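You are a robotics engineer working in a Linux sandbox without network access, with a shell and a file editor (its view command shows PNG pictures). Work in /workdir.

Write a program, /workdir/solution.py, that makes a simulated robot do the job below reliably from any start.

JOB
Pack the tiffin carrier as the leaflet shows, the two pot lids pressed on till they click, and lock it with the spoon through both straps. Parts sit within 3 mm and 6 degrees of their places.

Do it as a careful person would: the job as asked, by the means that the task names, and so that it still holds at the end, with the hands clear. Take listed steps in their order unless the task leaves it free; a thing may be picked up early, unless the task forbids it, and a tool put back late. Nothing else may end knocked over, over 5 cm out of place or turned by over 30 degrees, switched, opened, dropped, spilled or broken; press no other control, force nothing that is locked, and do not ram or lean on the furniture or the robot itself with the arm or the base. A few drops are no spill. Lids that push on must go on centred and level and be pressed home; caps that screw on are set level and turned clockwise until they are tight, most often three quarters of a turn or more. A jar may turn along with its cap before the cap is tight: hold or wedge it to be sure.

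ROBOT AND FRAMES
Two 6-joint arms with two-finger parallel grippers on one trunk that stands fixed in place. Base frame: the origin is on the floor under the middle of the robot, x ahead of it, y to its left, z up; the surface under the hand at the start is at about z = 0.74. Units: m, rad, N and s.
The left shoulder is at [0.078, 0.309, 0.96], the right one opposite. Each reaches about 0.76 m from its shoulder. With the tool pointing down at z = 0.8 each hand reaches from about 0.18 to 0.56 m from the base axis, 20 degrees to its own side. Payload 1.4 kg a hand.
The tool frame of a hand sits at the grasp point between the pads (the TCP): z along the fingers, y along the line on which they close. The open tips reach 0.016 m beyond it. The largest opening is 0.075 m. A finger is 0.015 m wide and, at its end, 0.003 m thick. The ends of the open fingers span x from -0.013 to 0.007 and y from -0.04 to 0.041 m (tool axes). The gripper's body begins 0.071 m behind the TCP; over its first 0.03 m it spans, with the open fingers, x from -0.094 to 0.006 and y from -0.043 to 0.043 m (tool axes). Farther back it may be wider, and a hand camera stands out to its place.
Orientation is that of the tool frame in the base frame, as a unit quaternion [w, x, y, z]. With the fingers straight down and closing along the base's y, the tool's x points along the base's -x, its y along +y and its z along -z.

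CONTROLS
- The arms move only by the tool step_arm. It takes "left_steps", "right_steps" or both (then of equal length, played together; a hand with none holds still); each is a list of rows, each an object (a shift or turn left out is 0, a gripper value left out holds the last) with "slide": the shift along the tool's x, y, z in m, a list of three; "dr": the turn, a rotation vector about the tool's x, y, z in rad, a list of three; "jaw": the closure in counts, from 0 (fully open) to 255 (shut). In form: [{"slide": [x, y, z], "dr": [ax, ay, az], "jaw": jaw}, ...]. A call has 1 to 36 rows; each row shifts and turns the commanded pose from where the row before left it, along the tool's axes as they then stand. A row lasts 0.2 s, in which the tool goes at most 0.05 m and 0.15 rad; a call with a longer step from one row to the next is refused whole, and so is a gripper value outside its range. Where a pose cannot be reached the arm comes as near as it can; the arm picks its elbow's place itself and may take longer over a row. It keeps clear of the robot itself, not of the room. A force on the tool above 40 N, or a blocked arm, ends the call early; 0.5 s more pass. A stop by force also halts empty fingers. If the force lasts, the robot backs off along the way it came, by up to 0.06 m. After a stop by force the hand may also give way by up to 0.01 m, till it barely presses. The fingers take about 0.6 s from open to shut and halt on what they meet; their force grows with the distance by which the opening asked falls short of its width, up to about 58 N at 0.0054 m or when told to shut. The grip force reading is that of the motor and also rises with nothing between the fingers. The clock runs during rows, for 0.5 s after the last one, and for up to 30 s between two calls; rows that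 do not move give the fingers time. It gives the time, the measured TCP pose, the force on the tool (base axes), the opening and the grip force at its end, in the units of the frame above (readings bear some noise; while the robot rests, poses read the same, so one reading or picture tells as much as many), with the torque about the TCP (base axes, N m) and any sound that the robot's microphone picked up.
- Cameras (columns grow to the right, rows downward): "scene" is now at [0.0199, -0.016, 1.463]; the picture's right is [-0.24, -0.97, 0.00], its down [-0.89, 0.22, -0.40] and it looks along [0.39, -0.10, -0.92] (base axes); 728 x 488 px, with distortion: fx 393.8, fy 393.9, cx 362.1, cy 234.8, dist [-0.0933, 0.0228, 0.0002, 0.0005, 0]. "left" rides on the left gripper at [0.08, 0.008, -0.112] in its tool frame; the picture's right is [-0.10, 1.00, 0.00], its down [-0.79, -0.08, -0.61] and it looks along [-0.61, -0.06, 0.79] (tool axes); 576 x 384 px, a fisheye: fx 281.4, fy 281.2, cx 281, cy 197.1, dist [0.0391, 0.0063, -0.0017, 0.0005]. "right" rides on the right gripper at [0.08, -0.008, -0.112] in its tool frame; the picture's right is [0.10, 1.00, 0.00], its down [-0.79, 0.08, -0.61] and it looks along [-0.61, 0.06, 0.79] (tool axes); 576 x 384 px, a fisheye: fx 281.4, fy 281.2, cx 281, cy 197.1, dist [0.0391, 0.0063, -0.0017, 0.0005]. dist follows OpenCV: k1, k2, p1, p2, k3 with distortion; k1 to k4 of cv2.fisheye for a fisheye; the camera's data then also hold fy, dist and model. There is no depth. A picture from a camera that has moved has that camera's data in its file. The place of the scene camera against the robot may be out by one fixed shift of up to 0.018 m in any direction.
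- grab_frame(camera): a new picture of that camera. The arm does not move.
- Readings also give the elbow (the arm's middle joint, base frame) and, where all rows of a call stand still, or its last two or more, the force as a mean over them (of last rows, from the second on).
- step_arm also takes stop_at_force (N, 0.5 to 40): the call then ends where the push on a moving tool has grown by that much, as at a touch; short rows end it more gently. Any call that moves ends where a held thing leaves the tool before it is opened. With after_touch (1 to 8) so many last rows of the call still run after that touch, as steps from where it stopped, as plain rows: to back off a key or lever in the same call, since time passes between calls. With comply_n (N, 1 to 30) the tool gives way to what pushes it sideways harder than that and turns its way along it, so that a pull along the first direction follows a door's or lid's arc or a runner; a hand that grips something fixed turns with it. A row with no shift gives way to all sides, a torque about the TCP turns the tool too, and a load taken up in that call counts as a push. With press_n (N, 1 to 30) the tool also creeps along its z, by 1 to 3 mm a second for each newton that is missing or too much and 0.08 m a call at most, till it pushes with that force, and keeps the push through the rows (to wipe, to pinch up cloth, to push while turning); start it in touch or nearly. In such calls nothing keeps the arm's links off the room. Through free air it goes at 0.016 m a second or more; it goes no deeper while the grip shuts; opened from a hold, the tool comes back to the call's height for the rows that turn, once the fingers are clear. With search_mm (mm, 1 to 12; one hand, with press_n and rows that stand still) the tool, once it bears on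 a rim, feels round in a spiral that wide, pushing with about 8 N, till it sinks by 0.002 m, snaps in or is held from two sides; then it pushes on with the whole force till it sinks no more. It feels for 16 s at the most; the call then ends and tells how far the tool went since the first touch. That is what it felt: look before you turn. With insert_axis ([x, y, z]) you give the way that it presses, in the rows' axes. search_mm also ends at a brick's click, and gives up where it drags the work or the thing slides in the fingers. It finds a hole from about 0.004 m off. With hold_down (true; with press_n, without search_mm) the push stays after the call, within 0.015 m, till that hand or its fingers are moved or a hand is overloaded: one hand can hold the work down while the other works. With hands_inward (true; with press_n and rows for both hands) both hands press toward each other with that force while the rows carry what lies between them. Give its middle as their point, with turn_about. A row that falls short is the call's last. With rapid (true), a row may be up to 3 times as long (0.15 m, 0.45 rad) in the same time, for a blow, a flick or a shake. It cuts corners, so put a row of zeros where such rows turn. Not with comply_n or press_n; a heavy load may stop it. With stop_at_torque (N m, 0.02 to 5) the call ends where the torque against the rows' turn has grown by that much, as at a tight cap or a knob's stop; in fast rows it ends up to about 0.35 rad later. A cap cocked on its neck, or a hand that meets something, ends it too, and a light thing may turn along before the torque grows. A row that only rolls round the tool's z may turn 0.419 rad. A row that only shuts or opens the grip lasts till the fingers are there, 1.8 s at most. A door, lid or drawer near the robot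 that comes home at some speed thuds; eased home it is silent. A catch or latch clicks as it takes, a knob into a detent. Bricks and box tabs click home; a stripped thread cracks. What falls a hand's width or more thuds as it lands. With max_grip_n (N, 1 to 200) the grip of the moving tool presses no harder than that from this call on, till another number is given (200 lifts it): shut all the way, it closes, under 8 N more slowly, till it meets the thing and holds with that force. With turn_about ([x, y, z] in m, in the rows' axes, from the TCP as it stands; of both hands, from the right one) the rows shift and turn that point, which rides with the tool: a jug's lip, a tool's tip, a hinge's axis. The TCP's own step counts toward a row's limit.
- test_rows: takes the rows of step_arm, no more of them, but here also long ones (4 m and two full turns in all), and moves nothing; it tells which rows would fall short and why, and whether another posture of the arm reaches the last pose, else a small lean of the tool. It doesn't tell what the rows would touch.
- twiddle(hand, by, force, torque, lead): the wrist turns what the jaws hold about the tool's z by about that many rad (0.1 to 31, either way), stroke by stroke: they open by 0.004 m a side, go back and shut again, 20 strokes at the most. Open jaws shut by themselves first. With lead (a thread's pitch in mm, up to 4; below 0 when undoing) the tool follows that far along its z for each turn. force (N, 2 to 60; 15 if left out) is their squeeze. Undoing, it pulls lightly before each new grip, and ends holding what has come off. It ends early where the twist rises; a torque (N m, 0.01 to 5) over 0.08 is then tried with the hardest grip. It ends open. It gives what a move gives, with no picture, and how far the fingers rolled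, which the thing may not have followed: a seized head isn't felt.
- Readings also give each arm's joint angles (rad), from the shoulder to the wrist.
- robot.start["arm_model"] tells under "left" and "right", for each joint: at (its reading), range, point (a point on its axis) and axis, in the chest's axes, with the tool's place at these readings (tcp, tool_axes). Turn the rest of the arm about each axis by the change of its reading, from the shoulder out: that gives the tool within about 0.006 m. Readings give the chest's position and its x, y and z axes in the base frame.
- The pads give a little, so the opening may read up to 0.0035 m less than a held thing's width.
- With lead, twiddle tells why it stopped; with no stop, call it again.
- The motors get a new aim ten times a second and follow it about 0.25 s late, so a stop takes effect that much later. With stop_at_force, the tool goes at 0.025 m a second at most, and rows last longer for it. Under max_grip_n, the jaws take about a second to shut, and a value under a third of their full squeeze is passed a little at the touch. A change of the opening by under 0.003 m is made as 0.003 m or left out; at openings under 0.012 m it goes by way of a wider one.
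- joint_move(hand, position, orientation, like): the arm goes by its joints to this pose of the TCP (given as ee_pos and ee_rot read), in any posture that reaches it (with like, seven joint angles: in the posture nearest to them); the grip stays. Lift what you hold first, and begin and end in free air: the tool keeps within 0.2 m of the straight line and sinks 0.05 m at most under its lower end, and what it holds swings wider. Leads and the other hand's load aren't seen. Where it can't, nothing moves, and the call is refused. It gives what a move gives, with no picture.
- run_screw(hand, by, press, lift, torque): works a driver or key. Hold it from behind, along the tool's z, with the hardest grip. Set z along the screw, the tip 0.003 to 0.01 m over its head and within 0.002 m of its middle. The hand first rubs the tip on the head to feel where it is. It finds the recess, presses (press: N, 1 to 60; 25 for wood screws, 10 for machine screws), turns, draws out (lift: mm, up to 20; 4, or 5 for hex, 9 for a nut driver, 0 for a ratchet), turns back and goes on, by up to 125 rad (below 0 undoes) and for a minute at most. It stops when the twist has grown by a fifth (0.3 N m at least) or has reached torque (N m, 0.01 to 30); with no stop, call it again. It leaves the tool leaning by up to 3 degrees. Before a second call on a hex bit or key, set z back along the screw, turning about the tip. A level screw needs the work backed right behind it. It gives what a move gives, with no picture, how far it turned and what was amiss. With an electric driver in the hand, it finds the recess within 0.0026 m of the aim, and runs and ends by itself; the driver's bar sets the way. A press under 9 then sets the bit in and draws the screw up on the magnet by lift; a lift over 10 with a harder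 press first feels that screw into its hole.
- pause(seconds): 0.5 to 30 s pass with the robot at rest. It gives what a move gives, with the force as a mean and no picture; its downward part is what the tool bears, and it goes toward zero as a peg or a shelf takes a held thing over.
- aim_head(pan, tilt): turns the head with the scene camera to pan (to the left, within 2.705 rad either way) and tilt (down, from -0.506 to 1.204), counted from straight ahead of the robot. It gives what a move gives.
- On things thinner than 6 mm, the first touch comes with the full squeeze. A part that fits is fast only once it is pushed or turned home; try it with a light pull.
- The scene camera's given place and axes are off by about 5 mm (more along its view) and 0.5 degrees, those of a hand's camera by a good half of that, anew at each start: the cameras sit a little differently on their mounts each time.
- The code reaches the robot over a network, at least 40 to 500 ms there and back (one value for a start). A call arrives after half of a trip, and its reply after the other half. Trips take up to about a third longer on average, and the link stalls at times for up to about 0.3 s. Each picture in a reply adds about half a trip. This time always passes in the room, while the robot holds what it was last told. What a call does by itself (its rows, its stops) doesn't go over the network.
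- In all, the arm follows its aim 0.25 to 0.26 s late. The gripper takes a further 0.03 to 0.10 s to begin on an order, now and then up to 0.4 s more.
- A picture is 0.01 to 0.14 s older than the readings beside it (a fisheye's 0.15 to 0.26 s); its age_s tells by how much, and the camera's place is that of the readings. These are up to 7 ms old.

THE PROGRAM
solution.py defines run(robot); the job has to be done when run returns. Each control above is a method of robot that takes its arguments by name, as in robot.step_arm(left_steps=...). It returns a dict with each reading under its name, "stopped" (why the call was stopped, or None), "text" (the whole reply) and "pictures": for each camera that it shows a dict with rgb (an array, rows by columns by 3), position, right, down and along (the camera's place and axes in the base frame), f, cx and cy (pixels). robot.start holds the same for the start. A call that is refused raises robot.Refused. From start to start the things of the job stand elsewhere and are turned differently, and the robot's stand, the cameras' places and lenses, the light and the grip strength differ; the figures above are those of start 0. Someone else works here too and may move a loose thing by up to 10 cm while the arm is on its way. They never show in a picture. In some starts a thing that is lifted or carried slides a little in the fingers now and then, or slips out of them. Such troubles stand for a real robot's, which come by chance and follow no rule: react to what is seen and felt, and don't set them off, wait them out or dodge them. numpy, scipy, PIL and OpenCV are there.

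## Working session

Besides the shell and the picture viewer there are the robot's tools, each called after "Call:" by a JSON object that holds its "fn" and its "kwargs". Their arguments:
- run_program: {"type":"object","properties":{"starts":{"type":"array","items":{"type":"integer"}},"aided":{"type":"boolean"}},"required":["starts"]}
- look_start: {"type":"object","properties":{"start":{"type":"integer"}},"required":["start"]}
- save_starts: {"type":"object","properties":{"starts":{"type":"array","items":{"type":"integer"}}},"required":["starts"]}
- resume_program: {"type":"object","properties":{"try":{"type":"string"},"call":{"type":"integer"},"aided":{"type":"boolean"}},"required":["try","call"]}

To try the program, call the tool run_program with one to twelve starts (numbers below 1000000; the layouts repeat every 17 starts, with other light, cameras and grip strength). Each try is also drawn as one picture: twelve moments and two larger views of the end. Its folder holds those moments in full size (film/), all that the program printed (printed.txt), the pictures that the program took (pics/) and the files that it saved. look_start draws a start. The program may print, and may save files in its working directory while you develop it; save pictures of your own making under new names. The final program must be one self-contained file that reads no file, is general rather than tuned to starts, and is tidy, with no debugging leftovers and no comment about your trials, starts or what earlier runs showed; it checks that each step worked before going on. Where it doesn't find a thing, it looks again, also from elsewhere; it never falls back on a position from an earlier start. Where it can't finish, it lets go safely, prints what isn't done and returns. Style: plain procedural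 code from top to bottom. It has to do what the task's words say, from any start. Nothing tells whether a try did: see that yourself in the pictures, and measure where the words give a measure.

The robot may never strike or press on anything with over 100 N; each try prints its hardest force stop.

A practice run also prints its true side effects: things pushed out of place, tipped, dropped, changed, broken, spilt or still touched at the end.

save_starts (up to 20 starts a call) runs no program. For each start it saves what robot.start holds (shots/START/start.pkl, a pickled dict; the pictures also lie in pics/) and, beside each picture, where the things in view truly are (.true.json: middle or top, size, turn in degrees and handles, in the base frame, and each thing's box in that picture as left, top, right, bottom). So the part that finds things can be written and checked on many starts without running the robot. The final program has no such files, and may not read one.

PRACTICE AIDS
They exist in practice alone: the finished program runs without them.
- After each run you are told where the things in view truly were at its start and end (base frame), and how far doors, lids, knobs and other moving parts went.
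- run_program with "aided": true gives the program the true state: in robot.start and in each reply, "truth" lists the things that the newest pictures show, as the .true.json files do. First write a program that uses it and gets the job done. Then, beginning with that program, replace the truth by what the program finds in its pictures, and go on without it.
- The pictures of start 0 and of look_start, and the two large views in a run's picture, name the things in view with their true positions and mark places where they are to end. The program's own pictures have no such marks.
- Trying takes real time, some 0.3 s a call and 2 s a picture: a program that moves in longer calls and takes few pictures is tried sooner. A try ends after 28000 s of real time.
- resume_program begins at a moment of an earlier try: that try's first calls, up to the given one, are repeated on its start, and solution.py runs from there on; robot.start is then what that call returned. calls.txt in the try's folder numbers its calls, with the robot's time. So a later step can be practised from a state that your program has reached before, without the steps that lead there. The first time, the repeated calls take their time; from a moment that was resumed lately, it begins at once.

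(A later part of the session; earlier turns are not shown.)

```bash
cd /workdir; ls; ls src tools runs; cat build.sh
```

```text
__pycache__
build.sh
core.py
lib0.py
pics
plan6.py
rec.py
runs
shots
solution.py
src
start0
tools
view
runs:
002_start1
003_start12
004_start12
005_start12
005_start29
006_start12

src:
p1_math.py
p2_models.py
p3_filter.py

tools:
cal0.py
cal1.py
cal12.py
cal2.py
cal3.py
fing.py
kin.py
mont.py
rect.py
rect2.py
rect3.py
servo0.py
tab.py
tab2.py
vis0.py
#!/bin/sh
cd /workdir; cat src/p[0-9]*.py > core.py
```

```bash
cd /workdir; cat src/p1_math.py src/p2_models.py
```

```text
"""Pack a tiffin carrier with two soft arms.

The leaflet's order: frame, rice tier, inner lid, curry tier, inner lid, chapati tier, inner lid,
empty tier, two pots, their lids, top lid, handle, spoon.

One Kalman filter holds the pose of every part and the errors of the arms and cameras; each picture
updates it by fitting the parts' outlines. Grasps and paths are searched against a model of the
hands. Poses are 4x4 matrices in metres; the shapes of parts and hands are given in millimetres.
"""
import itertools

import cv2
import numpy as np
from scipy.spatial import ConvexHull
from scipy.spatial.transform import Rotation

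MM = 0.001
DEG = np.pi / 180
TABLE = 0.74
SIDE = {'left': 1, 'right': -1}
OTHER = {'left': 'right', 'right': 'left'}
rng = np.random.default_rng(0)


class Trouble(Exception):
    """A step that did not work out."""


# ---------------------------------------------------------------- poses

def shift(x=0.0, y=0.0, z=0.0):
    x, y, z = np.broadcast_arrays(x, y, z)
    T = np.zeros(x.shape + (4, 4)) + np.eye(4)
    T[..., 0, 3], T[..., 1, 3], T[..., 2, 3] = x, y, z
    return T


def turn(axis, angle):
    i, j = {'x': (1, 2), 'y': (2, 0), 'z': (0, 1)}[axis]
    T = np.zeros(np.shape(angle) + (4, 4)) + np.eye(4)
    T[..., i, i] = T[..., j, j] = np.cos(angle)
    T[..., j, i] = np.sin(angle)
    T[..., i, j] = -np.sin(angle)
    return T


def inverse(T):
    out = np.zeros_like(T)
    out[..., :3, :3] = np.swapaxes(T[..., :3, :3], -1, -2)
    out[..., :3, 3] = -(out[..., :3, :3] @ T[..., :3, 3:])[..., 0]
    out[..., 3, 3] = 1
    return out


def apply(T, points):
    return points @ np.swapaxes(T[..., :3, :3], -1, -2) + T[..., None, :3, 3]


def to_pose(six):
    T = shift(*six[:3])
    T[:3, :3] = cv2.Rodrigues(np.array(six[3:], float))[0]
    return T


def to_six(T):
    return np.concatenate([T[..., :3, 3], Rotation.from_matrix(T[..., :3, :3]).as_rotvec()], -1)


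def adjoint(T):
    """Carries a small motion (shift, turn) from the axes of T to the axes that T is given in."""
    A = np.zeros((6, 6))
    A[:3, :3] = A[3:, 3:] = T[:3, :3]
    A[:3, 3:] = np.cross(T[:3, 3], T[:3, :3].T).T
    return A


def heading(T):
    return np.arctan2(T[..., 1, 0], T[..., 0, 0])


def tilt(T):
    return np.arccos(np.clip(T[..., 2, 2], -1, 1))


def upright(T):
    return shift(*T[:3, 3]) @ turn('z', heading(T))


def wrap(angle, period=2 * np.pi):
    return (angle + period / 2) % period - period / 2


def unit(v):
    return v / (np.linalg.norm(v, axis=-1, keepdims=True) + 1e-12)


def grid(*axes):
    return [g.ravel() for g in np.meshgrid(*axes, indexing='ij')]


# ---------------------------------------------------------------- the arms' geometry

DOWN = np.diag([-1.0, 1.0, -1.0, 1.0])
SHOULDER = {hand: shift(0.06, 0.3 * side, 0.96) for hand, side in SIDE.items()}
UPPER, FORE, CRANK, WRIST = 0.264, np.hypot(0.245, 0.06), np.arctan2(0.06, 0.245), 0.074
TOOL = shift(-0.044, 0, -0.1663) @ DOWN
MOUNT = {'left': to_pose([0.08, 0.008, -0.112, -0.4967, -0.5478, 1.6014]),
         'right': to_pose([0.08, -0.008, -0.112, -0.5337, -0.4841, 1.4151])}
LOWEST = np.array([-2.0, -1.2, CRANK + 0.1, -1.535, 0.035, -2.059])
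HIGHEST = np.array([2.0, 2.05, 3.05, 1.535, 3.106, 2.059])
LINK_MASSES = [(1, 1.3, (0, 0, 0.132)), (2, 1.0, (0.13, 0, 0.05)), (3, 0.45, (0, 0, -0.05)),
               (4, 0.35, (0, 0, -0.03)), (5, 0.75, (-0.02, 0, -0.08))]


def links(hand, q):
    """The frames of the six joints and of the tool, for one or many sets of joint angles."""
    side, square = SIDE[hand], np.pi / 2
    q = np.moveaxis(q, -1, 0)
    steps = [SHOULDER[hand] @ turn('z', -side * q[0]),
             shift(0.02) @ turn('y', q[1]),
             shift(z=UPPER) @ turn('y', q[2] - square),
             shift(0.245, 0, 0.06) @ turn('y', q[3] - square),
             shift(z=-WRIST) @ turn('x', side * (q[4] - square)),
             turn('z', side * q[5]), TOOL]
    return list(itertools.accumulate(steps, np.matmul))


def joint_twists(hand, frames):
    """The motion (shift at the origin, turn) that each joint gives the tool, one row a joint."""
    signs = np.array([-SIDE[hand], 1, 1, 1, SIDE[hand], SIDE[hand]])[:, None]
    axes = signs * np.stack([F[..., :3, i] for F, i in zip(frames, (2, 1, 1, 1, 0, 2))], -2)
    points = np.stack([F[..., :3, 3] for F in frames[:6]], -2)
    return np.concatenate([np.cross(points, axes), axes], -1)


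def torques(twists, point, force):
    wrench = np.concatenate([np.broadcast_to(force, point.shape), np.cross(point, force)], -1)
    return (twists @ wrench[..., None])[..., 0]


def own_weight(frames, twists):
    total = 0
    for link, mass, middle in LINK_MASSES:
        point = apply(frames[link], np.array([middle]))[..., 0, :]
        total = total + torques(twists, point, (0, 0, -9.81 * mass)) * (np.arange(6) <= link)
    return total


def joints_for(hand, T):
    """Joint angles that give the tool's pose; out of reach, the elbow is left straight."""
    side = SIDE[hand]
    wrist = inverse(SHOULDER[hand]) @ T @ inverse(TOOL)
    swing = np.arctan2(wrist[..., 1, 3], wrist[..., 0, 3])
    local = turn('z', -swing) @ wrist
    along = -local[..., :3, 2]
    aside = np.arcsin(np.clip(along[..., 1], -1, 1))
    pitch = np.arctan2(along[..., 0], along[..., 2]) % (2 * np.pi)
    out = local[..., 0, 3] - 0.02 - WRIST * np.sin(pitch)
    up = local[..., 2, 3] - WRIST * np.cos(pitch)
    bend = np.arccos(np.clip((out ** 2 + up ** 2 - UPPER ** 2 - FORE ** 2) / (2 * UPPER * FORE), -1, 1))
    lift = np.arctan2(out, up) - np.arctan2(FORE * np.sin(bend), UPPER + FORE * np.cos(bend))
    roll = heading(turn('x', -aside) @ turn('y', np.pi - pitch) @ local)
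    return np.stack([-side * swing, lift, bend + CRANK, pitch - lift - bend - CRANK,
                     np.pi / 2 + side * aside, side * roll], -1)


def joint_room(q):
    return np.minimum(q - LOWEST, HIGHEST - q).min(-1)


def pointing(yaw, lean):
    """The tool leaning from straight down toward the heading yaw, its closing line level."""
    return turn('z', yaw) @ turn('y', -lean) @ DOWN


# ---------------------------------------------------------------- shapes
# An outline is a list of edge samples, one row each: place, tangent, normal of the face that it
# bounds, the way out of that face, the colour (r, g, b) by which the face exceeds what lies beyond
# it (zeros: unknown), whether it shows only as a silhouette, and whether it has to be there.

STEEL, DARK, ANY = (1, 0, 0), (-0.45, -0.55, -0.7), (0, 0, 0)
RED, GREEN = (0.6, -0.55, -0.55), (-0.2, 0.5, -0.85)
UP = np.array([0.0, 0.0, 1.0])


def edge(place, tangent, face, outward, colour, silhouette=False, needed=True):
    columns = [np.broadcast_to(c, place.shape) for c in (place * MM, tangent, face, outward, colour)]
    return np.hstack(columns + [np.tile([silhouette, needed], (len(place), 1))])


def spokes(count):
    angle = (np.arange(count) + 0.5) * 2 * np.pi / count
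    return np.c_[np.cos(angle), np.sin(angle), 0 * angle]


def circle_edge(radius, z, colour, y=0, hole=False, **flags):
    out = spokes(int(np.clip(1.4 * radius, 20, 80)))
    return edge(out * radius + (0, y, z), np.cross(UP, out), UP, -out if hole else out, colour, **flags)


def foot_edge(radius, z, colour, **flags):
    out = spokes(int(np.clip(1.4 * radius, 20, 80)))
    return edge(out * radius + (0, 0, z), np.cross(UP, out), out, -UP, colour, **flags)


def flank_edges(radius, heights, colour, **flags):
    """The two sides of an upright cylinder, wherever it is seen from."""
    out = np.repeat(spokes(36), len(heights), 0)
    place = out * radius + np.tile(heights, 36)[:, None] * UP
    before, after = apply(turn('z', -5 * DEG), out), apply(turn('z', 5 * DEG), out)
    return np.vstack([edge(place, UP, a, b, colour, True, **flags) for a, b in ((before, after), (after, before))])


def line_edge(start, end, count, face, outward, colour, **flags):
    start, end = np.array(start, float), np.array(end, float)
    place = start + (np.arange(count)[:, None] + 0.5) / count * (end - start)
    return edge(place, unit(end - start), face, unit(np.array(outward, float)), colour, **flags)


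def polygon_edges(corners, z, colour, gap, **flags):
    """A level face: corners counter-clockwise for its outline, clockwise for a hole in it."""
    parts = []
    for a, b in zip(corners, corners[1:]):
        count = max(1, round(np.hypot(b[0] - a[0], b[1] - a[1]) / gap))
        parts.append(line_edge((*a, z), (*b, z), count, UP, (b[1] - a[1], a[0] - b[0], 0), colour, **flags))
    return np.vstack(parts)


def moved(edges, T):
    out = edges.copy()
    out[:, :3] = apply(T, edges[:, :3])
    out[:, 3:12] = (edges[:, 3:12].reshape(-1, 3) @ T[:3, :3].T).reshape(-1, 9)
    return out


def both_ends(edges):
    return np.vstack([edges, moved(edges, turn('z', np.pi))])


def both_sides(edges):
    return np.vstack([edges, moved(edges, np.diag([1.0, -1.0, 1.0, 1.0]))])


def ring_points(radius, heights, gap=9):
    out = spokes(max(8, int(2 * np.pi * radius / gap)))
    return np.vstack([out * radius + (0, 0, z) for z in heights]) * MM


def block_points(xs, ys, zs):
    return np.column_stack(grid(xs, ys, zs)) * MM


def tier_shape(empty):
    lug = polygon_edges([(57.5, 9.8), (66, 9.8), (66, 12.2), (57.5, 12.2)], 47, STEEL, 3, needed=False)
    edges = [circle_edge(56.5, 51, STEEL), both_ends(both_sides(lug)),
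             flank_edges(56.5, (12, 20, 28, 36, 44), ANY, needed=False)]
    if empty:
        edges += [both_ends(circle_edge(23.3, 11, STEEL, y=26.5, needed=False)),
                  both_ends(circle_edge(21.5, 11, STEEL, y=26.5, hole=True, needed=False))]
    return dict(edges=edges, walls=[(55.5, 2, 50)], discs=[(55.5, 3 if empty else 30)], radius=67, height=51,
                points=[ring_points(56.5, (51, 28)), block_points((-65, 65), (-11, 11), (47,))],
                mass=0.15 if empty else 0.3, period=np.pi)


def frame_shape():
    strap = []
    for x, face in ((62, (1, 0, 0)), (59, (-1, 0, 0))):
        side = line_edge((x, 8, 15), (x, 8, 218), 24, face, (0, 1, 0), ANY, silhouette=True, needed=False)
        flat = line_edge((x, 8, 15), (x, 8, 218), 24, (0, 1, 0), face, ANY, silhouette=True, needed=False)
        bevel = line_edge((x, 8, 220), (x, 2.5, 228), 3, face, (0, 0.82, 0.57), ANY, silhouette=True, needed=False)
        strap += [both_ends(both_sides(part)) for part in (side, flat, bevel)]
    heights = np.r_[np.arange(12, 222, 11), 225]
    return dict(edges=[circle_edge(62, 3, STEEL)] + strap, discs=[(56, 8)], radius=62, height=228,
                boxes=[((59.3, -7.5, 3), (61.7, 7.5, 221)), ((-61.7, -7.5, 3), (-59.3, 7.5, 221))],
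                points=[ring_points(60, (6,)), block_points((-60.5, 60.5), (-8, 8), heights)],
                mass=0.25, period=np.pi)


def inner_lid_shape():
    return dict(edges=[circle_edge(51.5, 2, STEEL), circle_edge(8, 15, DARK, silhouette=True),
                       flank_edges(8, (5, 8.5, 12), DARK), foot_edge(8, 2, DARK)],
                walls=[(7.3, 2, 14.5)], discs=[(51, 1.5), (7.3, 14.5)], radius=52, height=15,
                points=[ring_points(50, (2,), 20), ring_points(8, (15,))], mass=0.04)


def top_lid_shape():
    return dict(edges=[circle_edge(56.5, 9, STEEL), circle_edge(19.5, 21, ANY, needed=False),
                       flank_edges(19.5, (13, 17), ANY, needed=False)],
                walls=[(18.8, 9, 20.5)], discs=[(56, 8), (18.8, 20.5)], radius=57, height=21,
                points=[ring_points(56, (9,), 15), ring_points(19.5, (21,))], mass=0.08)


def cup_shape(radius, height, colour, mass):
    return dict(edges=[circle_edge(radius, height, colour, silhouette=True),
                       flank_edges(radius, np.linspace(2, height - 2, height // 4 + 1), colour),
                       foot_edge(radius, 0, colour, needed=False)],
                walls=[(radius - 0.7, 0.5, height - 0.5)], discs=[(radius - 0.7, height - 0.5)],
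                radius=radius, height=height, points=[ring_points(radius, (height,), 7), block_points([0], [0], [height])],
                mass=mass)


def handle_shape():
    lying = shift(z=42 * MM) @ turn('y', np.pi / 2)
    plate = polygon_edges([(0, -15), (69, -15), (69, 15), (0, 15)], 3, STEEL, 5)
    slot = polygon_edges([(57.7, -9), (57.7, 9), (63.2, 9), (63.2, -9), (57.7, -9)], 3, STEEL, 5, needed=False)
    return dict(edges=[both_ends(plate), both_ends(slot),
                       moved(flank_edges(7, np.linspace(-30, 30, 9), DARK, needed=False), lying),
                       both_ends(moved(circle_edge(7, 35, DARK, needed=False), lying))],
                boxes=[((-68, -14, 0), (68, 14, 2.3)), ((-34, -5, 37), (34, 5, 47))], radius=71, height=49,
                points=[block_points(np.linspace(-69, 69, 11), (-15, 15), (3,)),
                        block_points(np.linspace(-35, 35, 7), (-5, 5), (47,))], mass=0.08, period=np.pi)


def spoon_shape():
    angle = np.linspace(-160, 160, 25) * DEG
    bowl = list(zip(71.5 + 21 * np.cos(angle), 14 * np.sin(angle)))
    shaft = [(50, 4), (-85, 4), (-92.5, 2), (-92.5, -2), (-85, -4), (50, -4)]
    return dict(edges=[polygon_edges(bowl, 6, STEEL, 5), polygon_edges(shaft, 6, STEEL, 4)],
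                boxes=[((-90, -3, 4), (55, 3, 5.3)), ((57, -9, 3), (86, 9, 5.3))], radius=93, height=6,
                points=[block_points(np.linspace(-92, 92, 15), (0,), (6,)), block_points((71,), (-14, 14), (6,))],
                mass=0.025, period=2 * np.pi)


def finger_edges(hand):
    """The outline of the open fingers, as the hand's own camera sees it."""
    parts = []
    for side, (outer, back) in FINGER_OUTLINE.items():
        sign, heights = side * SIDE[hand], (13, 0, -15, -30, -45)
        for i in range(4):
            z0, z1 = heights[i], heights[i + 1]
            parts.append(line_edge((6, sign * outer[i], z0), (6, sign * outer[i + 1], z1), 4,
                                   (1, 0, 0), (0, sign, 0), DARK))
            parts.append(line_edge((back[i], sign * 37.5, z0), (back[i + 1], sign * 37.5, z1), 4,
                                   (0, -sign, 0), (-1, 0, 1), DARK))
    return parts


FINGER_OUTLINE = {1: ((40, 42.5, 46, 52, 57.5), (-8, -20, -34, -52, -75)),
                  -1: ((40, 42.5, 46, 52, 57.5), (-8, -20, -34, -52, -75))}
TIERS = ('rice tier', 'curry tier', 'chapati tier', 'empty tier')
INNER_LIDS = ('inner lid 1', 'inner lid 2', 'inner lid 3')
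SHAPES = {'frame': frame_shape(), 'top lid': top_lid_shape(), 'handle': handle_shape(), 'spoon': spoon_shape(),
          'red pot': cup_shape(20, 26, RED, 0.035), 'green pot': cup_shape(20, 26, GREEN, 0.035),
          'red lid': cup_shape(23, 11, RED, 0.006), 'green lid': cup_shape(23, 11, GREEN, 0.006),
          **{name: tier_shape(name == 'empty tier') for name in TIERS},
          **{name: inner_lid_shape() for name in INNER_LIDS}}


def convex(corners):
    """A convex piece: its bounding planes, and points along its edges."""
    corners = np.array(corners, float)
    planes = np.unique(ConvexHull(corners).equations.round(6), axis=0)
    between = np.array([a + (b - a) * f for a, b in itertools.combinations(corners, 2) for f in (0.33, 0.67)])
    return dict(planes=planes, corners=corners, outline=np.vstack([corners, between]))


def finger_pieces(side):
    sections = [(16, -6, 3), (0, -20, 5.5), (-15, -34, 10), (-30, -53, 17), (-45, -92, 24), (-68, -96, 29)]
    return [convex([(x * MM, side * y * MM, z * MM) for z, back, thick in pair for x in (back, 7) for y in (0, thick)])
            for pair in zip(sections, sections[1:])]


FINGERS = {side: finger_pieces(side) for side in (1, -1)}
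PALM = convex(block_points((-96, 7), (-43, 43), (-84, -60)))


def hand_pieces(width):
    """The convex pieces of a gripper, each with its shift along the closing line."""
    return [(PALM, 0.0)] + [(piece, side * width / 2) for side in FINGERS for piece in FINGERS[side]]


def arm_rods(hand, frames):
    """The rest of an arm as rods with round ends: their starts, their ends and their radii."""
    eye = 8 * SIDE[hand]
    rods = [(1, (0, 0, 0), (0, 0, 264), 45), (2, (0, 0, 0), (40, 0, 55), 45), (2, (40, 0, 55), (245, 0, 60), 38),
            (3, (0, 0, 0), (62, 0, -74), 36), (3, (45, 0, -74), (68, 0, -74), 41),
            (6, (-44, 0, -90), (-44, 0, -180), 30), (6, (-82, 0, -88), (-60, 0, -88), 19),
            (6, (-15, 0, -118), (80, eye, -118), 5), (6, (87, eye, -118), (88, eye, -118), 18)]
    ends = np.stack([apply(frames[link], np.array([a, b]) * MM) for link, a, b, _ in rods], -3)
    return ends[..., 0, :], ends[..., 1, :], np.array([rod[3] for rod in rods]) * MM
```

```bash
cd /workdir; cat src/p3_filter.py; cat rec.py; cat solution.py
```

```text
# ---------------------------------------------------------------- what is known, and how well
# The filter's state: for each arm the error of its base, its joints' offsets, their bending under
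# weight, their present play and the error of its camera's mount; the scene camera's error; and
# for each part a correction of its pose on whatever carries it (table, hand or frame).

BLOCKS = [(hand, item) for hand in SIDE for item in ('base', 'offset', 'bend', 'play', 'mount')] + ['scene', *SHAPES]
AT = {key: slice(6 * i, 6 * i + 6) for i, key in enumerate(BLOCKS)}
SIZE = 6 * len(BLOCKS)
BENDING = np.array([0, 0.1, 0.2, 1, 1, 1])
PLAY = np.array([3, 2, 2, 3.5, 4, 4]) * 1e-3
belief, arms, things = {}, {}, {}


def spread(sideways, up, tilt_deg, yaw_deg):
    return np.array([sideways * MM, sideways * MM, up * MM, tilt_deg * DEG, tilt_deg * DEG, yaw_deg * DEG])


def forget(key, sigma):
    belief['x'][AT[key]] = 0
    belief['P'][AT[key], :] = belief['P'][:, AT[key]] = 0
    doubt(key, sigma)


def doubt(key, sigma):
    belief['P'][AT[key], AT[key]] += np.diag(np.ones(6) * np.square(sigma))


def begin_belief():
    belief.update(x=np.zeros(SIZE), P=np.zeros((SIZE, SIZE)))
    things.clear()
    for hand in SIDE:
        doubt((hand, 'base'), spread(7, 5, 1.2, 1.2))
        doubt((hand, 'offset'), np.array([15, 20, 20, 35, 35, 35]) * 1e-3)
        doubt((hand, 'bend'), 0.012)
        belief['x'][AT[hand, 'bend']] = 0.01
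        doubt((hand, 'play'), PLAY)
        doubt((hand, 'mount'), spread(3, 3, 0.35, 0.35))
    doubt('scene', spread(11, 13, 0.6, 0.6))


def loosen_play(hand, travel):
    """Joints that have moved may now lie anywhere in their play."""
    at, keep = AT[hand, 'play'], np.exp(-np.abs(travel) / 0.03)
    belief['x'][at] *= keep
    belief['P'][at, :] *= keep[:, None]
    belief['P'][:, at] *= keep
    doubt((hand, 'play'), PLAY * np.sqrt(1.02 - keep ** 2))


def set_thing(name, carrier, T, sigma):
    """Enters a part at the pose T on its carrier: 'table', a hand, or another part."""
    things[name] = dict(carrier=carrier, pose=T)
    forget(name, sigma)


def base_error(hand):
    return SHOULDER[hand] @ to_pose(belief['x'][AT[hand, 'base']]) @ inverse(SHOULDER[hand])


def load_torques(hand, frames, twists):
    """The joint torques of what the hand carries and of the push that it exerts."""
    point = apply(frames[6], arms[hand]['load_at'][None])[..., 0, :]
    return torques(twists, point, arms[hand]['load'])


def joint_errors(hand, q):
    """True minus read joint angles, and the torques that bend the joints."""
    frames = links(hand, q)
    twists = joint_twists(hand, frames)
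    bending = BENDING * (own_weight(frames, twists) + load_torques(hand, frames, twists))
    x = belief['x']
    return x[AT[hand, 'offset']] + x[AT[hand, 'play']] + x[AT[hand, 'bend']] * bending, bending


def readings_for(hand, T):
    """The joint readings at which the tool truly has the pose T."""
    q = joints_for(hand, inverse(base_error(hand)) @ T)
    return q - joint_errors(hand, q)[0]


def true_links(hand, q):
    base = base_error(hand)
    return [base @ F for F in links(hand, q + joint_errors(hand, q)[0])]


def located(name):
    """The pose of a hand, a part or the table, and how it moves with the filter's state."""
    J = np.zeros((6, SIZE))
    if name == 'table':
        return shift(z=TABLE), J
    if name in SIDE:
        frames = true_links(name, arms[name]['q'])
        twists = joint_twists(name, frames).T
        J[:, AT[name, 'base']] = adjoint(SHOULDER[name])
        J[:, AT[name, 'offset']] = J[:, AT[name, 'play']] = twists
        J[:, AT[name, 'bend']] = twists * joint_errors(name, arms[name]['q'])[1]
        return frames[6], J
    return carried(located(things[name]['carrier']), things[name]['pose'], name)


def carried(carrier, pose, key):
    T = carrier[0] @ pose @ to_pose(belief['x'][AT[key]])
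    J = carrier[1].copy()
    J[:, AT[key]] += adjoint(T)
    return T, J


def pose_of(name):
    return located(name)[0]


def relative(name, reference):
    return inverse(pose_of(reference)) @ pose_of(name)


def uncertainty(name, reference):
    """Standard deviations of a part's pose against another, in the part's own axes."""
    T, J = located(name)
    J = adjoint(inverse(T)) @ (J - located(reference)[1])
    return np.sqrt(np.abs(np.diag(J @ belief['P'] @ J.T)))


# ---------------------------------------------------------------- pictures

def prepare(picture, camera):
    picture = dict(picture, camera=camera)
    picture['image'] = cv2.GaussianBlur(picture['rgb'].astype(np.float32), (0, 0), 0.8)
    picture['given'] = shift(*picture['position'])
    axes = np.column_stack([picture['right'], picture['down'], picture['along']])
    picture['given'][:3, :3] = Rotation.from_matrix(axes).as_matrix()
    return picture


def camera_located(picture):
    if picture['camera'] == 'scene':
        return carried((np.eye(4), np.zeros((6, SIZE))), picture['given'], 'scene')
    hand = picture['camera']
    return carried(located(hand), MOUNT[hand], (hand, 'mount'))


def project(picture, X):
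    k = picture['dist']
    if picture['model'] == 'fisheye':
        r = np.hypot(X[..., 0], X[..., 1]) + 1e-12
        t = np.arctan2(r, X[..., 2])
        scale = t * np.polyval([k[3], k[2], k[1], k[0], 1], np.minimum(t * t, 2.5)) / r
        x, y = X[..., 0] * scale, X[..., 1] * scale
    else:
        a, b = np.moveaxis(X[..., :2] / np.maximum(X[..., 2:], 1e-3), -1, 0)
        r2 = a * a + b * b
        scale = np.polyval([k[4], k[1], k[0], 1], r2)
        x = a * scale + 2 * k[2] * a * b + k[3] * (r2 + 2 * a * a)
        y = b * scale + k[2] * (r2 + 2 * b * b) + 2 * k[3] * a * b
    return np.stack([picture['f'] * x + picture['cx'], picture['fy'] * y + picture['cy']], -1)


def sample(image, uv):
    return cv2.remap(image, np.clip(uv, -9, 9999).astype(np.float32), None, cv2.INTER_LINEAR)


def open_view(picture):
    """Pixels that show the room: inside the lens's circle and clear of the camera's own hand."""
    rows, columns = picture['rgb'].shape[:2]
    clear = np.zeros((rows, columns), np.uint8)
    clear[3:-3, 3:-3] = 1
    hand = picture['camera']
    if hand in SIDE:
        v, u = np.indices(clear.shape)
        clear[np.hypot(u - picture['cx'], v - picture['cy']) > 1.06 * picture['f']] = 0
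        if picture.get('fingers'):
            return clear
        eye = inverse(MOUNT[hand] @ to_pose(belief['x'][AT[hand, 'mount']]))
        for piece, aside in hand_pieces(arms[hand]['width']):
            uv = project(picture, apply(eye @ shift(y=aside), piece['outline']))
            cv2.fillConvexPoly(clear, cv2.convexHull(uv.round().astype(np.int32)), 0)
    return cv2.erode(clear, np.ones((5, 5), np.uint8))


def crosses_convex(planes, start, ends):
    """Which of the lines from start to the ends pass through a convex piece."""
    a, b = planes[:, :3] @ start + planes[:, 3], ends @ planes[:, :3].T + planes[:, 3]
    at = a / (a - b + 1e-12)
    enters = np.where(a > 0, np.where(b > 0, 2, at), 0).max(1)
    leaves = np.where((a <= 0) & (b > 0), at, 1).min(1)
    return enters < leaves


def crosses_shape(shape, start, ends):
    start, ends = start / MM, ends / MM
    way, hit = ends - start, np.zeros(len(ends), bool)
    for radius, z in shape.get('discs', ()):
        t = (z - start[2]) / (way[:, 2] + 1e-9)
        hit |= (t > 0) & (t < 1) & (np.linalg.norm(start[:2] + t[:, None] * way[:, :2], axis=1) < radius)
    for radius, low, high in shape.get('walls', ()):
        a, b = (way[:, :2] ** 2).sum(1) + 1e-9, way[:, :2] @ start[:2]
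        root = b * b - a * (start[:2] @ start[:2] - radius ** 2)
        for t in (-b + np.sqrt(np.abs(root)) * np.array([[-1], [1]])) / a:
            z = start[2] + t * way[:, 2]
            hit |= (root > 0) & (t > 0) & (t < 1) & (z > low) & (z < high)
    for low, high in shape.get('boxes', ()):
        hit |= crosses_convex(np.c_[np.vstack([-np.eye(3), np.eye(3)]), np.r_[low, np.negative(high)]], start, ends)
    return hit


def rod_distance(points, starts, ends):
    """Distances from points (..., n, 3) to rods (..., m, 3), as (..., n, m)."""
    way = (ends - starts)[..., None, :, :]
    to = points[..., :, None, :] - starts[..., None, :, :]
    t = np.clip((to * way).sum(-1) / ((way * way).sum(-1) + 1e-12), 0, 1)
    return np.linalg.norm(to - t[..., None] * way, axis=-1)


def blockers(camera):
    """Everything that can stand in a camera's view, with its present pose."""
    parts = [(SHAPES[name], inverse(pose_of(name))) for name in things]
    hands = [(hand, true_links(hand, arms[hand]['q'])) for hand in SIDE if hand != camera]
    return parts, hands


def hidden(points, eye, in_view):
    ends = points + unit(eye - points) * 1.5 * MM
    hit = np.zeros(len(points), bool)
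    middle = points.mean(0, keepdims=True)
    extent = np.linalg.norm(points - middle, axis=1).max()
    for shape, back in in_view[0]:
        local = apply(back, np.vstack([eye, middle]))
        if rod_distance(UP[None] * shape['height'] * MM / 2, local[:1], local[1:]) < extent + 0.14:
            hit |= crosses_shape(shape, local[0], apply(back, ends))
    for hand, frames in in_view[1]:
        for piece, aside in hand_pieces(arms[hand]['width']):
            back = inverse(frames[6] @ shift(y=aside))
            hit |= crosses_convex(piece['planes'] - (0, 0, 0, 2 * MM), apply(back, eye[None])[0], apply(back, ends))
        starts, stops, radii = arm_rods(hand, frames)
        balls = (starts + np.linspace(0, 1, 8)[:, None, None] * (stops - starts)).reshape(-1, 3)
        hit |= (rod_distance(balls, eye[None], ends) < np.tile(radii, 8)[:, None] + 3 * MM).any(0)
    return hit


def facing(edges, T):
    """The edge samples that a camera can see on a lone part whose pose in it is T."""
    view = unit(inverse(T)[:3, 3] - edges[:, :3])
    return ((edges[:, 6:9] * view).sum(1) > 0) & ((edges[:, 15] == 0) | ((edges[:, 9:12] * view).sum(1) <= 0))


def in_picture(picture, edges, T):
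    """Pixels and outward normals of edge samples, and their shift by a small motion of the part."""
    X = apply(T, edges[:, :3])
    uv = project(picture, X)
    slope = np.stack([project(picture, X + 1e-5 * axis) - uv for axis in np.eye(3)], -1) / 1e-5
    tangent, outward = [(slope @ (edges[:, i:i + 3] @ T[:3, :3].T)[..., None])[..., 0] for i in (3, 9)]
    normal = unit(tangent[:, ::-1] * (1, -1))
    normal *= np.where((normal * outward).sum(1) < 0, -1, 1)[:, None]
    along = (normal[:, None] @ slope)[:, 0]
    return uv, normal, np.hstack([along, np.cross(X, along)]), slope


def visible_edges(picture, edges, T, eye, in_view):
    edges = edges[facing(edges, T)]
    X = apply(T, edges[:, :3])
    edges = edges[(X[:, 2] > 0.02) & (sample(picture['clear'], project(picture, X)[None])[0] > 0)] if len(X) else edges
    if len(edges) and in_view:
        edges = edges[~hidden(apply(eye @ T, edges[:, :3]), eye[:3, 3], in_view)]
    return edges


def contrast(picture, edges, uv, normal, half):
    """The step in colour across each edge sample, at the pixels uv (samples, places, 2)."""
    step = sample(picture['image'], uv - half * normal[:, None]) - sample(picture['image'], uv + half * normal[:, None])
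    colour = edges[:, None, 12:15]
    return np.where(colour.any(-1), (step * colour).sum(-1), np.linalg.norm(step, axis=-1) * 0.7)


def best_shifts(picture, edges, uv, normal, scatter):
    """The few shifts in the picture, within the expected scatter, that suit an outline best."""
    reach = np.clip(3.5 * np.sqrt(np.diag(scatter)), 2, 50)
    stride = 1.0 if reach.max() < 15 else 1.5
    us, vs = [np.arange(-int(r / stride), int(r / stride) + 1) * stride for r in reach]
    shifts = np.column_stack(grid(us, vs))
    few = slice(None, None, len(edges) // 70 + 1)
    steps = contrast(picture, edges[few], uv[few, None] + shifts, normal[few], 1.5)
    weight = np.where(edges[few, 16], 1, 0.4)
    score = weight @ np.tanh(steps / 20) / weight.sum()
    score -= 0.01 * ((shifts @ np.linalg.inv(scatter + np.eye(2))) * shifts).sum(1)
    score = score.reshape(len(us), len(vs)).astype(np.float32)
    peaks = np.flatnonzero(score >= cv2.dilate(score, np.ones((5, 5), np.uint8)))
    return shifts[peaks[np.argsort(-score.ravel()[peaks])[:3]]]


def edge_offsets(picture, edges, uv, normal, reach):
    """How far along its normal each sample's edge is found, and how clearly (0 to 1)."""
    offsets = np.arange(-reach - 0.5, reach + 0.6, 0.5)
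    steps = contrast(picture, edges, uv[:, None] + normal[:, None] * offsets[:, None], normal, 0.6)
    middle = steps[:, 1:-1]
    peaks = np.where((middle >= steps[:, :-2]) & (middle >= steps[:, 2:]), middle, 0)
    best = np.argmax(np.sqrt(np.maximum(peaks, 0)) * np.exp(-0.7 * (offsets[1:-1] / reach) ** 2), 1)
    rows = np.arange(len(edges))
    a, b, c = steps[rows, best], steps[rows, best + 1], steps[rows, best + 2]
    place = offsets[best + 1] + 0.5 * np.clip(0.5 * (a - c) / (a - 2 * b + c - 1e-9), -0.5, 0.5)
    return place, np.clip((peaks[rows, best] - 2.5) / 4, 0, 1)


def fit_outline(picture, edges, T, prior, motion, reaches):
    """Refines the small motion that lays an outline on its edges; prior is its covariance."""
    for reach in reaches:
        uv, normal, J, _ = in_picture(picture, edges, to_pose(motion) @ T)
        offset, clarity = edge_offsets(picture, edges, uv, normal, reach)
        # blur widens or shifts a whole outline a little: three nuisance terms allow for that
        nuisance = np.c_[0.3 * np.ones(len(uv)), 0.12 * normal]
        A, wanted, residual = np.hstack([J, nuisance]), offset + J @ motion, offset
        covariance = np.eye(9)
        covariance[:6, :6] = prior
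        for scale in (0.6 * reach, 0.35 * reach, 0.3 * reach):
            weight = clarity / (1 + (residual / scale) ** 2) ** 2 / 0.45 ** 2
            H, b = A.T @ (A * weight[:, None]), A.T @ (weight * wanted)
            pull = np.linalg.solve(np.eye(9) + H @ covariance, b)
            residual = wanted - A @ covariance @ pull
        motion = (covariance @ pull)[:6]
    through = H[:6, 6:] @ np.linalg.inv(H[6:, 6:] + np.eye(3))
    found = clarity * (np.abs(residual) < 0.8)
    needed = edges[:, 16] if edges[:, 16].sum() >= 10 else np.ones(len(edges))
    return dict(motion=motion, H=H[:6, :6] - through @ H[6:, :6], pull=pull[:6], surprise=pull[:6] @ motion,
                found=found.sum(), share=found @ needed / needed.sum(), edges=edges, residual=residual, hits=found)


def match(picture, edges, where, in_view):
    """Looks for an outline near where the filter expects it; None if too little of it is in view."""
    eye, eye_slope = camera_located(picture)
    T = inverse(eye) @ where[0]
    J = adjoint(inverse(eye)) @ (where[1] - eye_slope)
    prior = J @ belief['P'] @ J.T
    seen = visible_edges(picture, edges, T, eye, in_view)
    if len(seen) < 14:
        return None
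    uv, normal, normal_slope, slope = in_picture(picture, seen, T)
    X = apply(T, seen[:, :3])
    drift = np.concatenate([slope, np.cross(X[:, None], slope)], -1).mean(0)
    scatter = drift @ prior @ drift.T
    wobble = np.sqrt(((normal_slope @ prior) * normal_slope).sum(1).max())
    starts, reaches = [np.zeros(6)], (2.5, 2, 1.5)
    if wobble > 1.0:
        gain = prior @ drift.T @ np.linalg.inv(scatter + 0.1 * np.eye(2))
        starts += [gain @ step for step in best_shifts(picture, seen, uv, normal, scatter)]
        reaches = (6, 4, 3, 2) if wobble > 3 else (3, 2)
    fits = [fit_outline(picture, seen, T, prior, start, reaches) for start in starts]
    fit = max(fits, key=lambda f: f['found'] * (1 - 0.005 * f['surprise']))
    if wobble > 1.0:
        seen = visible_edges(picture, edges, to_pose(fit['motion']) @ T, eye, None)
        seen = seen[~hidden(apply(eye @ T, seen[:, :3]), eye[:3, 3], in_view)] if len(seen) and in_view else seen
        if len(seen) < 14:
            return None
        fit = fit_outline(picture, seen, T, prior, fit['motion'], (2, 1.5))
    return dict(fit, J=J, prior=prior, pose=to_pose(fit['motion']) @ T)


def absorb(fit):
    spill = belief['P'] @ fit['J'].T
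    belief['x'] += spill @ fit['pull']
    P = belief['P'] - spill @ np.linalg.solve(np.eye(6) + fit['H'] @ fit['prior'], fit['H']) @ spill.T
    belief['P'] = (P + P.T) / 2


def convincing(fit):
    return fit is not None and fit['share'] > 0.55 and fit['found'] > 12 and fit['surprise'] < 30


def study(picture):
    """Updates the filter from a picture; tells for each part in view whether it was found."""
    picture['clear'] = open_view(picture)
    eye = camera_located(picture)[0]

    def prominence(name):
        X = apply(inverse(eye) @ pose_of(name), np.zeros((1, 3)))[0]
        return min(SHAPES[name]['radius'], 57) / np.linalg.norm(X) / (1 + 500 * uncertainty(name, 'table')[2])

    verdict, in_view = {}, blockers(picture['camera'])
    for name in sorted(things, key=prominence, reverse=True):
        fit = match(picture, np.vstack(SHAPES[name]['edges']), located(name), in_view)
        if fit is not None:
            verdict[name] = dict(fit, good=convincing(fit))
            if verdict[name]['good']:
                absorb(fit)
                in_view = blockers(picture['camera']) if fit['surprise'] > 1 else in_view
    return verdict


def study_fingers(picture):
    """Finds how a camera sits on its hand, from the outline of the open fingers."""
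    hand = picture['camera']
    picture['clear'] = open_view(dict(picture, fingers=True))
    fit = match(picture, np.vstack(finger_edges(hand)), located(hand), None)
    if convincing(fit):
        absorb(fit)
    return fit


import pickle,time
class Rec:
    """dev only: logs every call and reply"""
    def __init__(s,robot,path='log.pkl'):
        s.r=robot; s.start=robot.start; s.Refused=robot.Refused; s.f=open(path,'wb'); s.n=0
        pickle.dump(('start',{},robot.start),s.f); s.f.flush()
    def __getattr__(s,name):
        fn=getattr(s.r,name)
        def call(**k):
            t=time.time(); out=fn(**k); s.n+=1
            o={a:b for a,b in out.items()}; o['real']=time.time()-t
            pickle.dump((name,k,o),s.f); s.f.flush()
            return out
        return call
def read(path):
    out=[]
    with open(path,'rb') as f:
        while True:
            try: out.append(pickle.load(f))
            except Exception: return out
import sys,os,time
sys.path.insert(0,'/workdir')
from lib0 import *
from rec import Rec
from plan6 import seq
def run(robot):
    robot=Rec(robot)
    def go(h,p,R):
        try: jm(robot,h,np.array(p),R)
        except Exception as e: print(e)
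    def pic(h): robot.pause(seconds=0.5); robot.grab_frame(camera=h)
    for h,p,R,f in seq:
        go(h,p,R)
        if f: pic(h)
    for jaw in (0,255):
        robot.step_arm(right_steps=[{'jaw':jaw}],left_steps=[{'jaw':255}])
        for yaw in (-1.2,-0.6,0,0.785,1.57,2.35):
            R=ori(yaw,0); go('right',np.array((0.32,-0.12,1.03))+0.044*R[:,0],R); pic('left')
    for jaw in (255,200,150,100,50,0):
        robot.step_arm(right_steps=[{'jaw':jaw}],left_steps=[{'jaw':jaw}]); pic('left'); robot.grab_frame(camera='right')
```

View /workdir/start0/pics/000_scene.png

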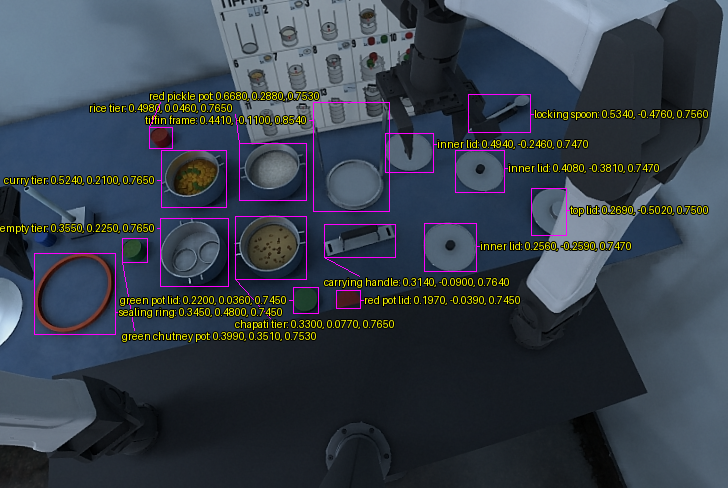

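View /workdir/runs/006_start12/pics/042_right.png

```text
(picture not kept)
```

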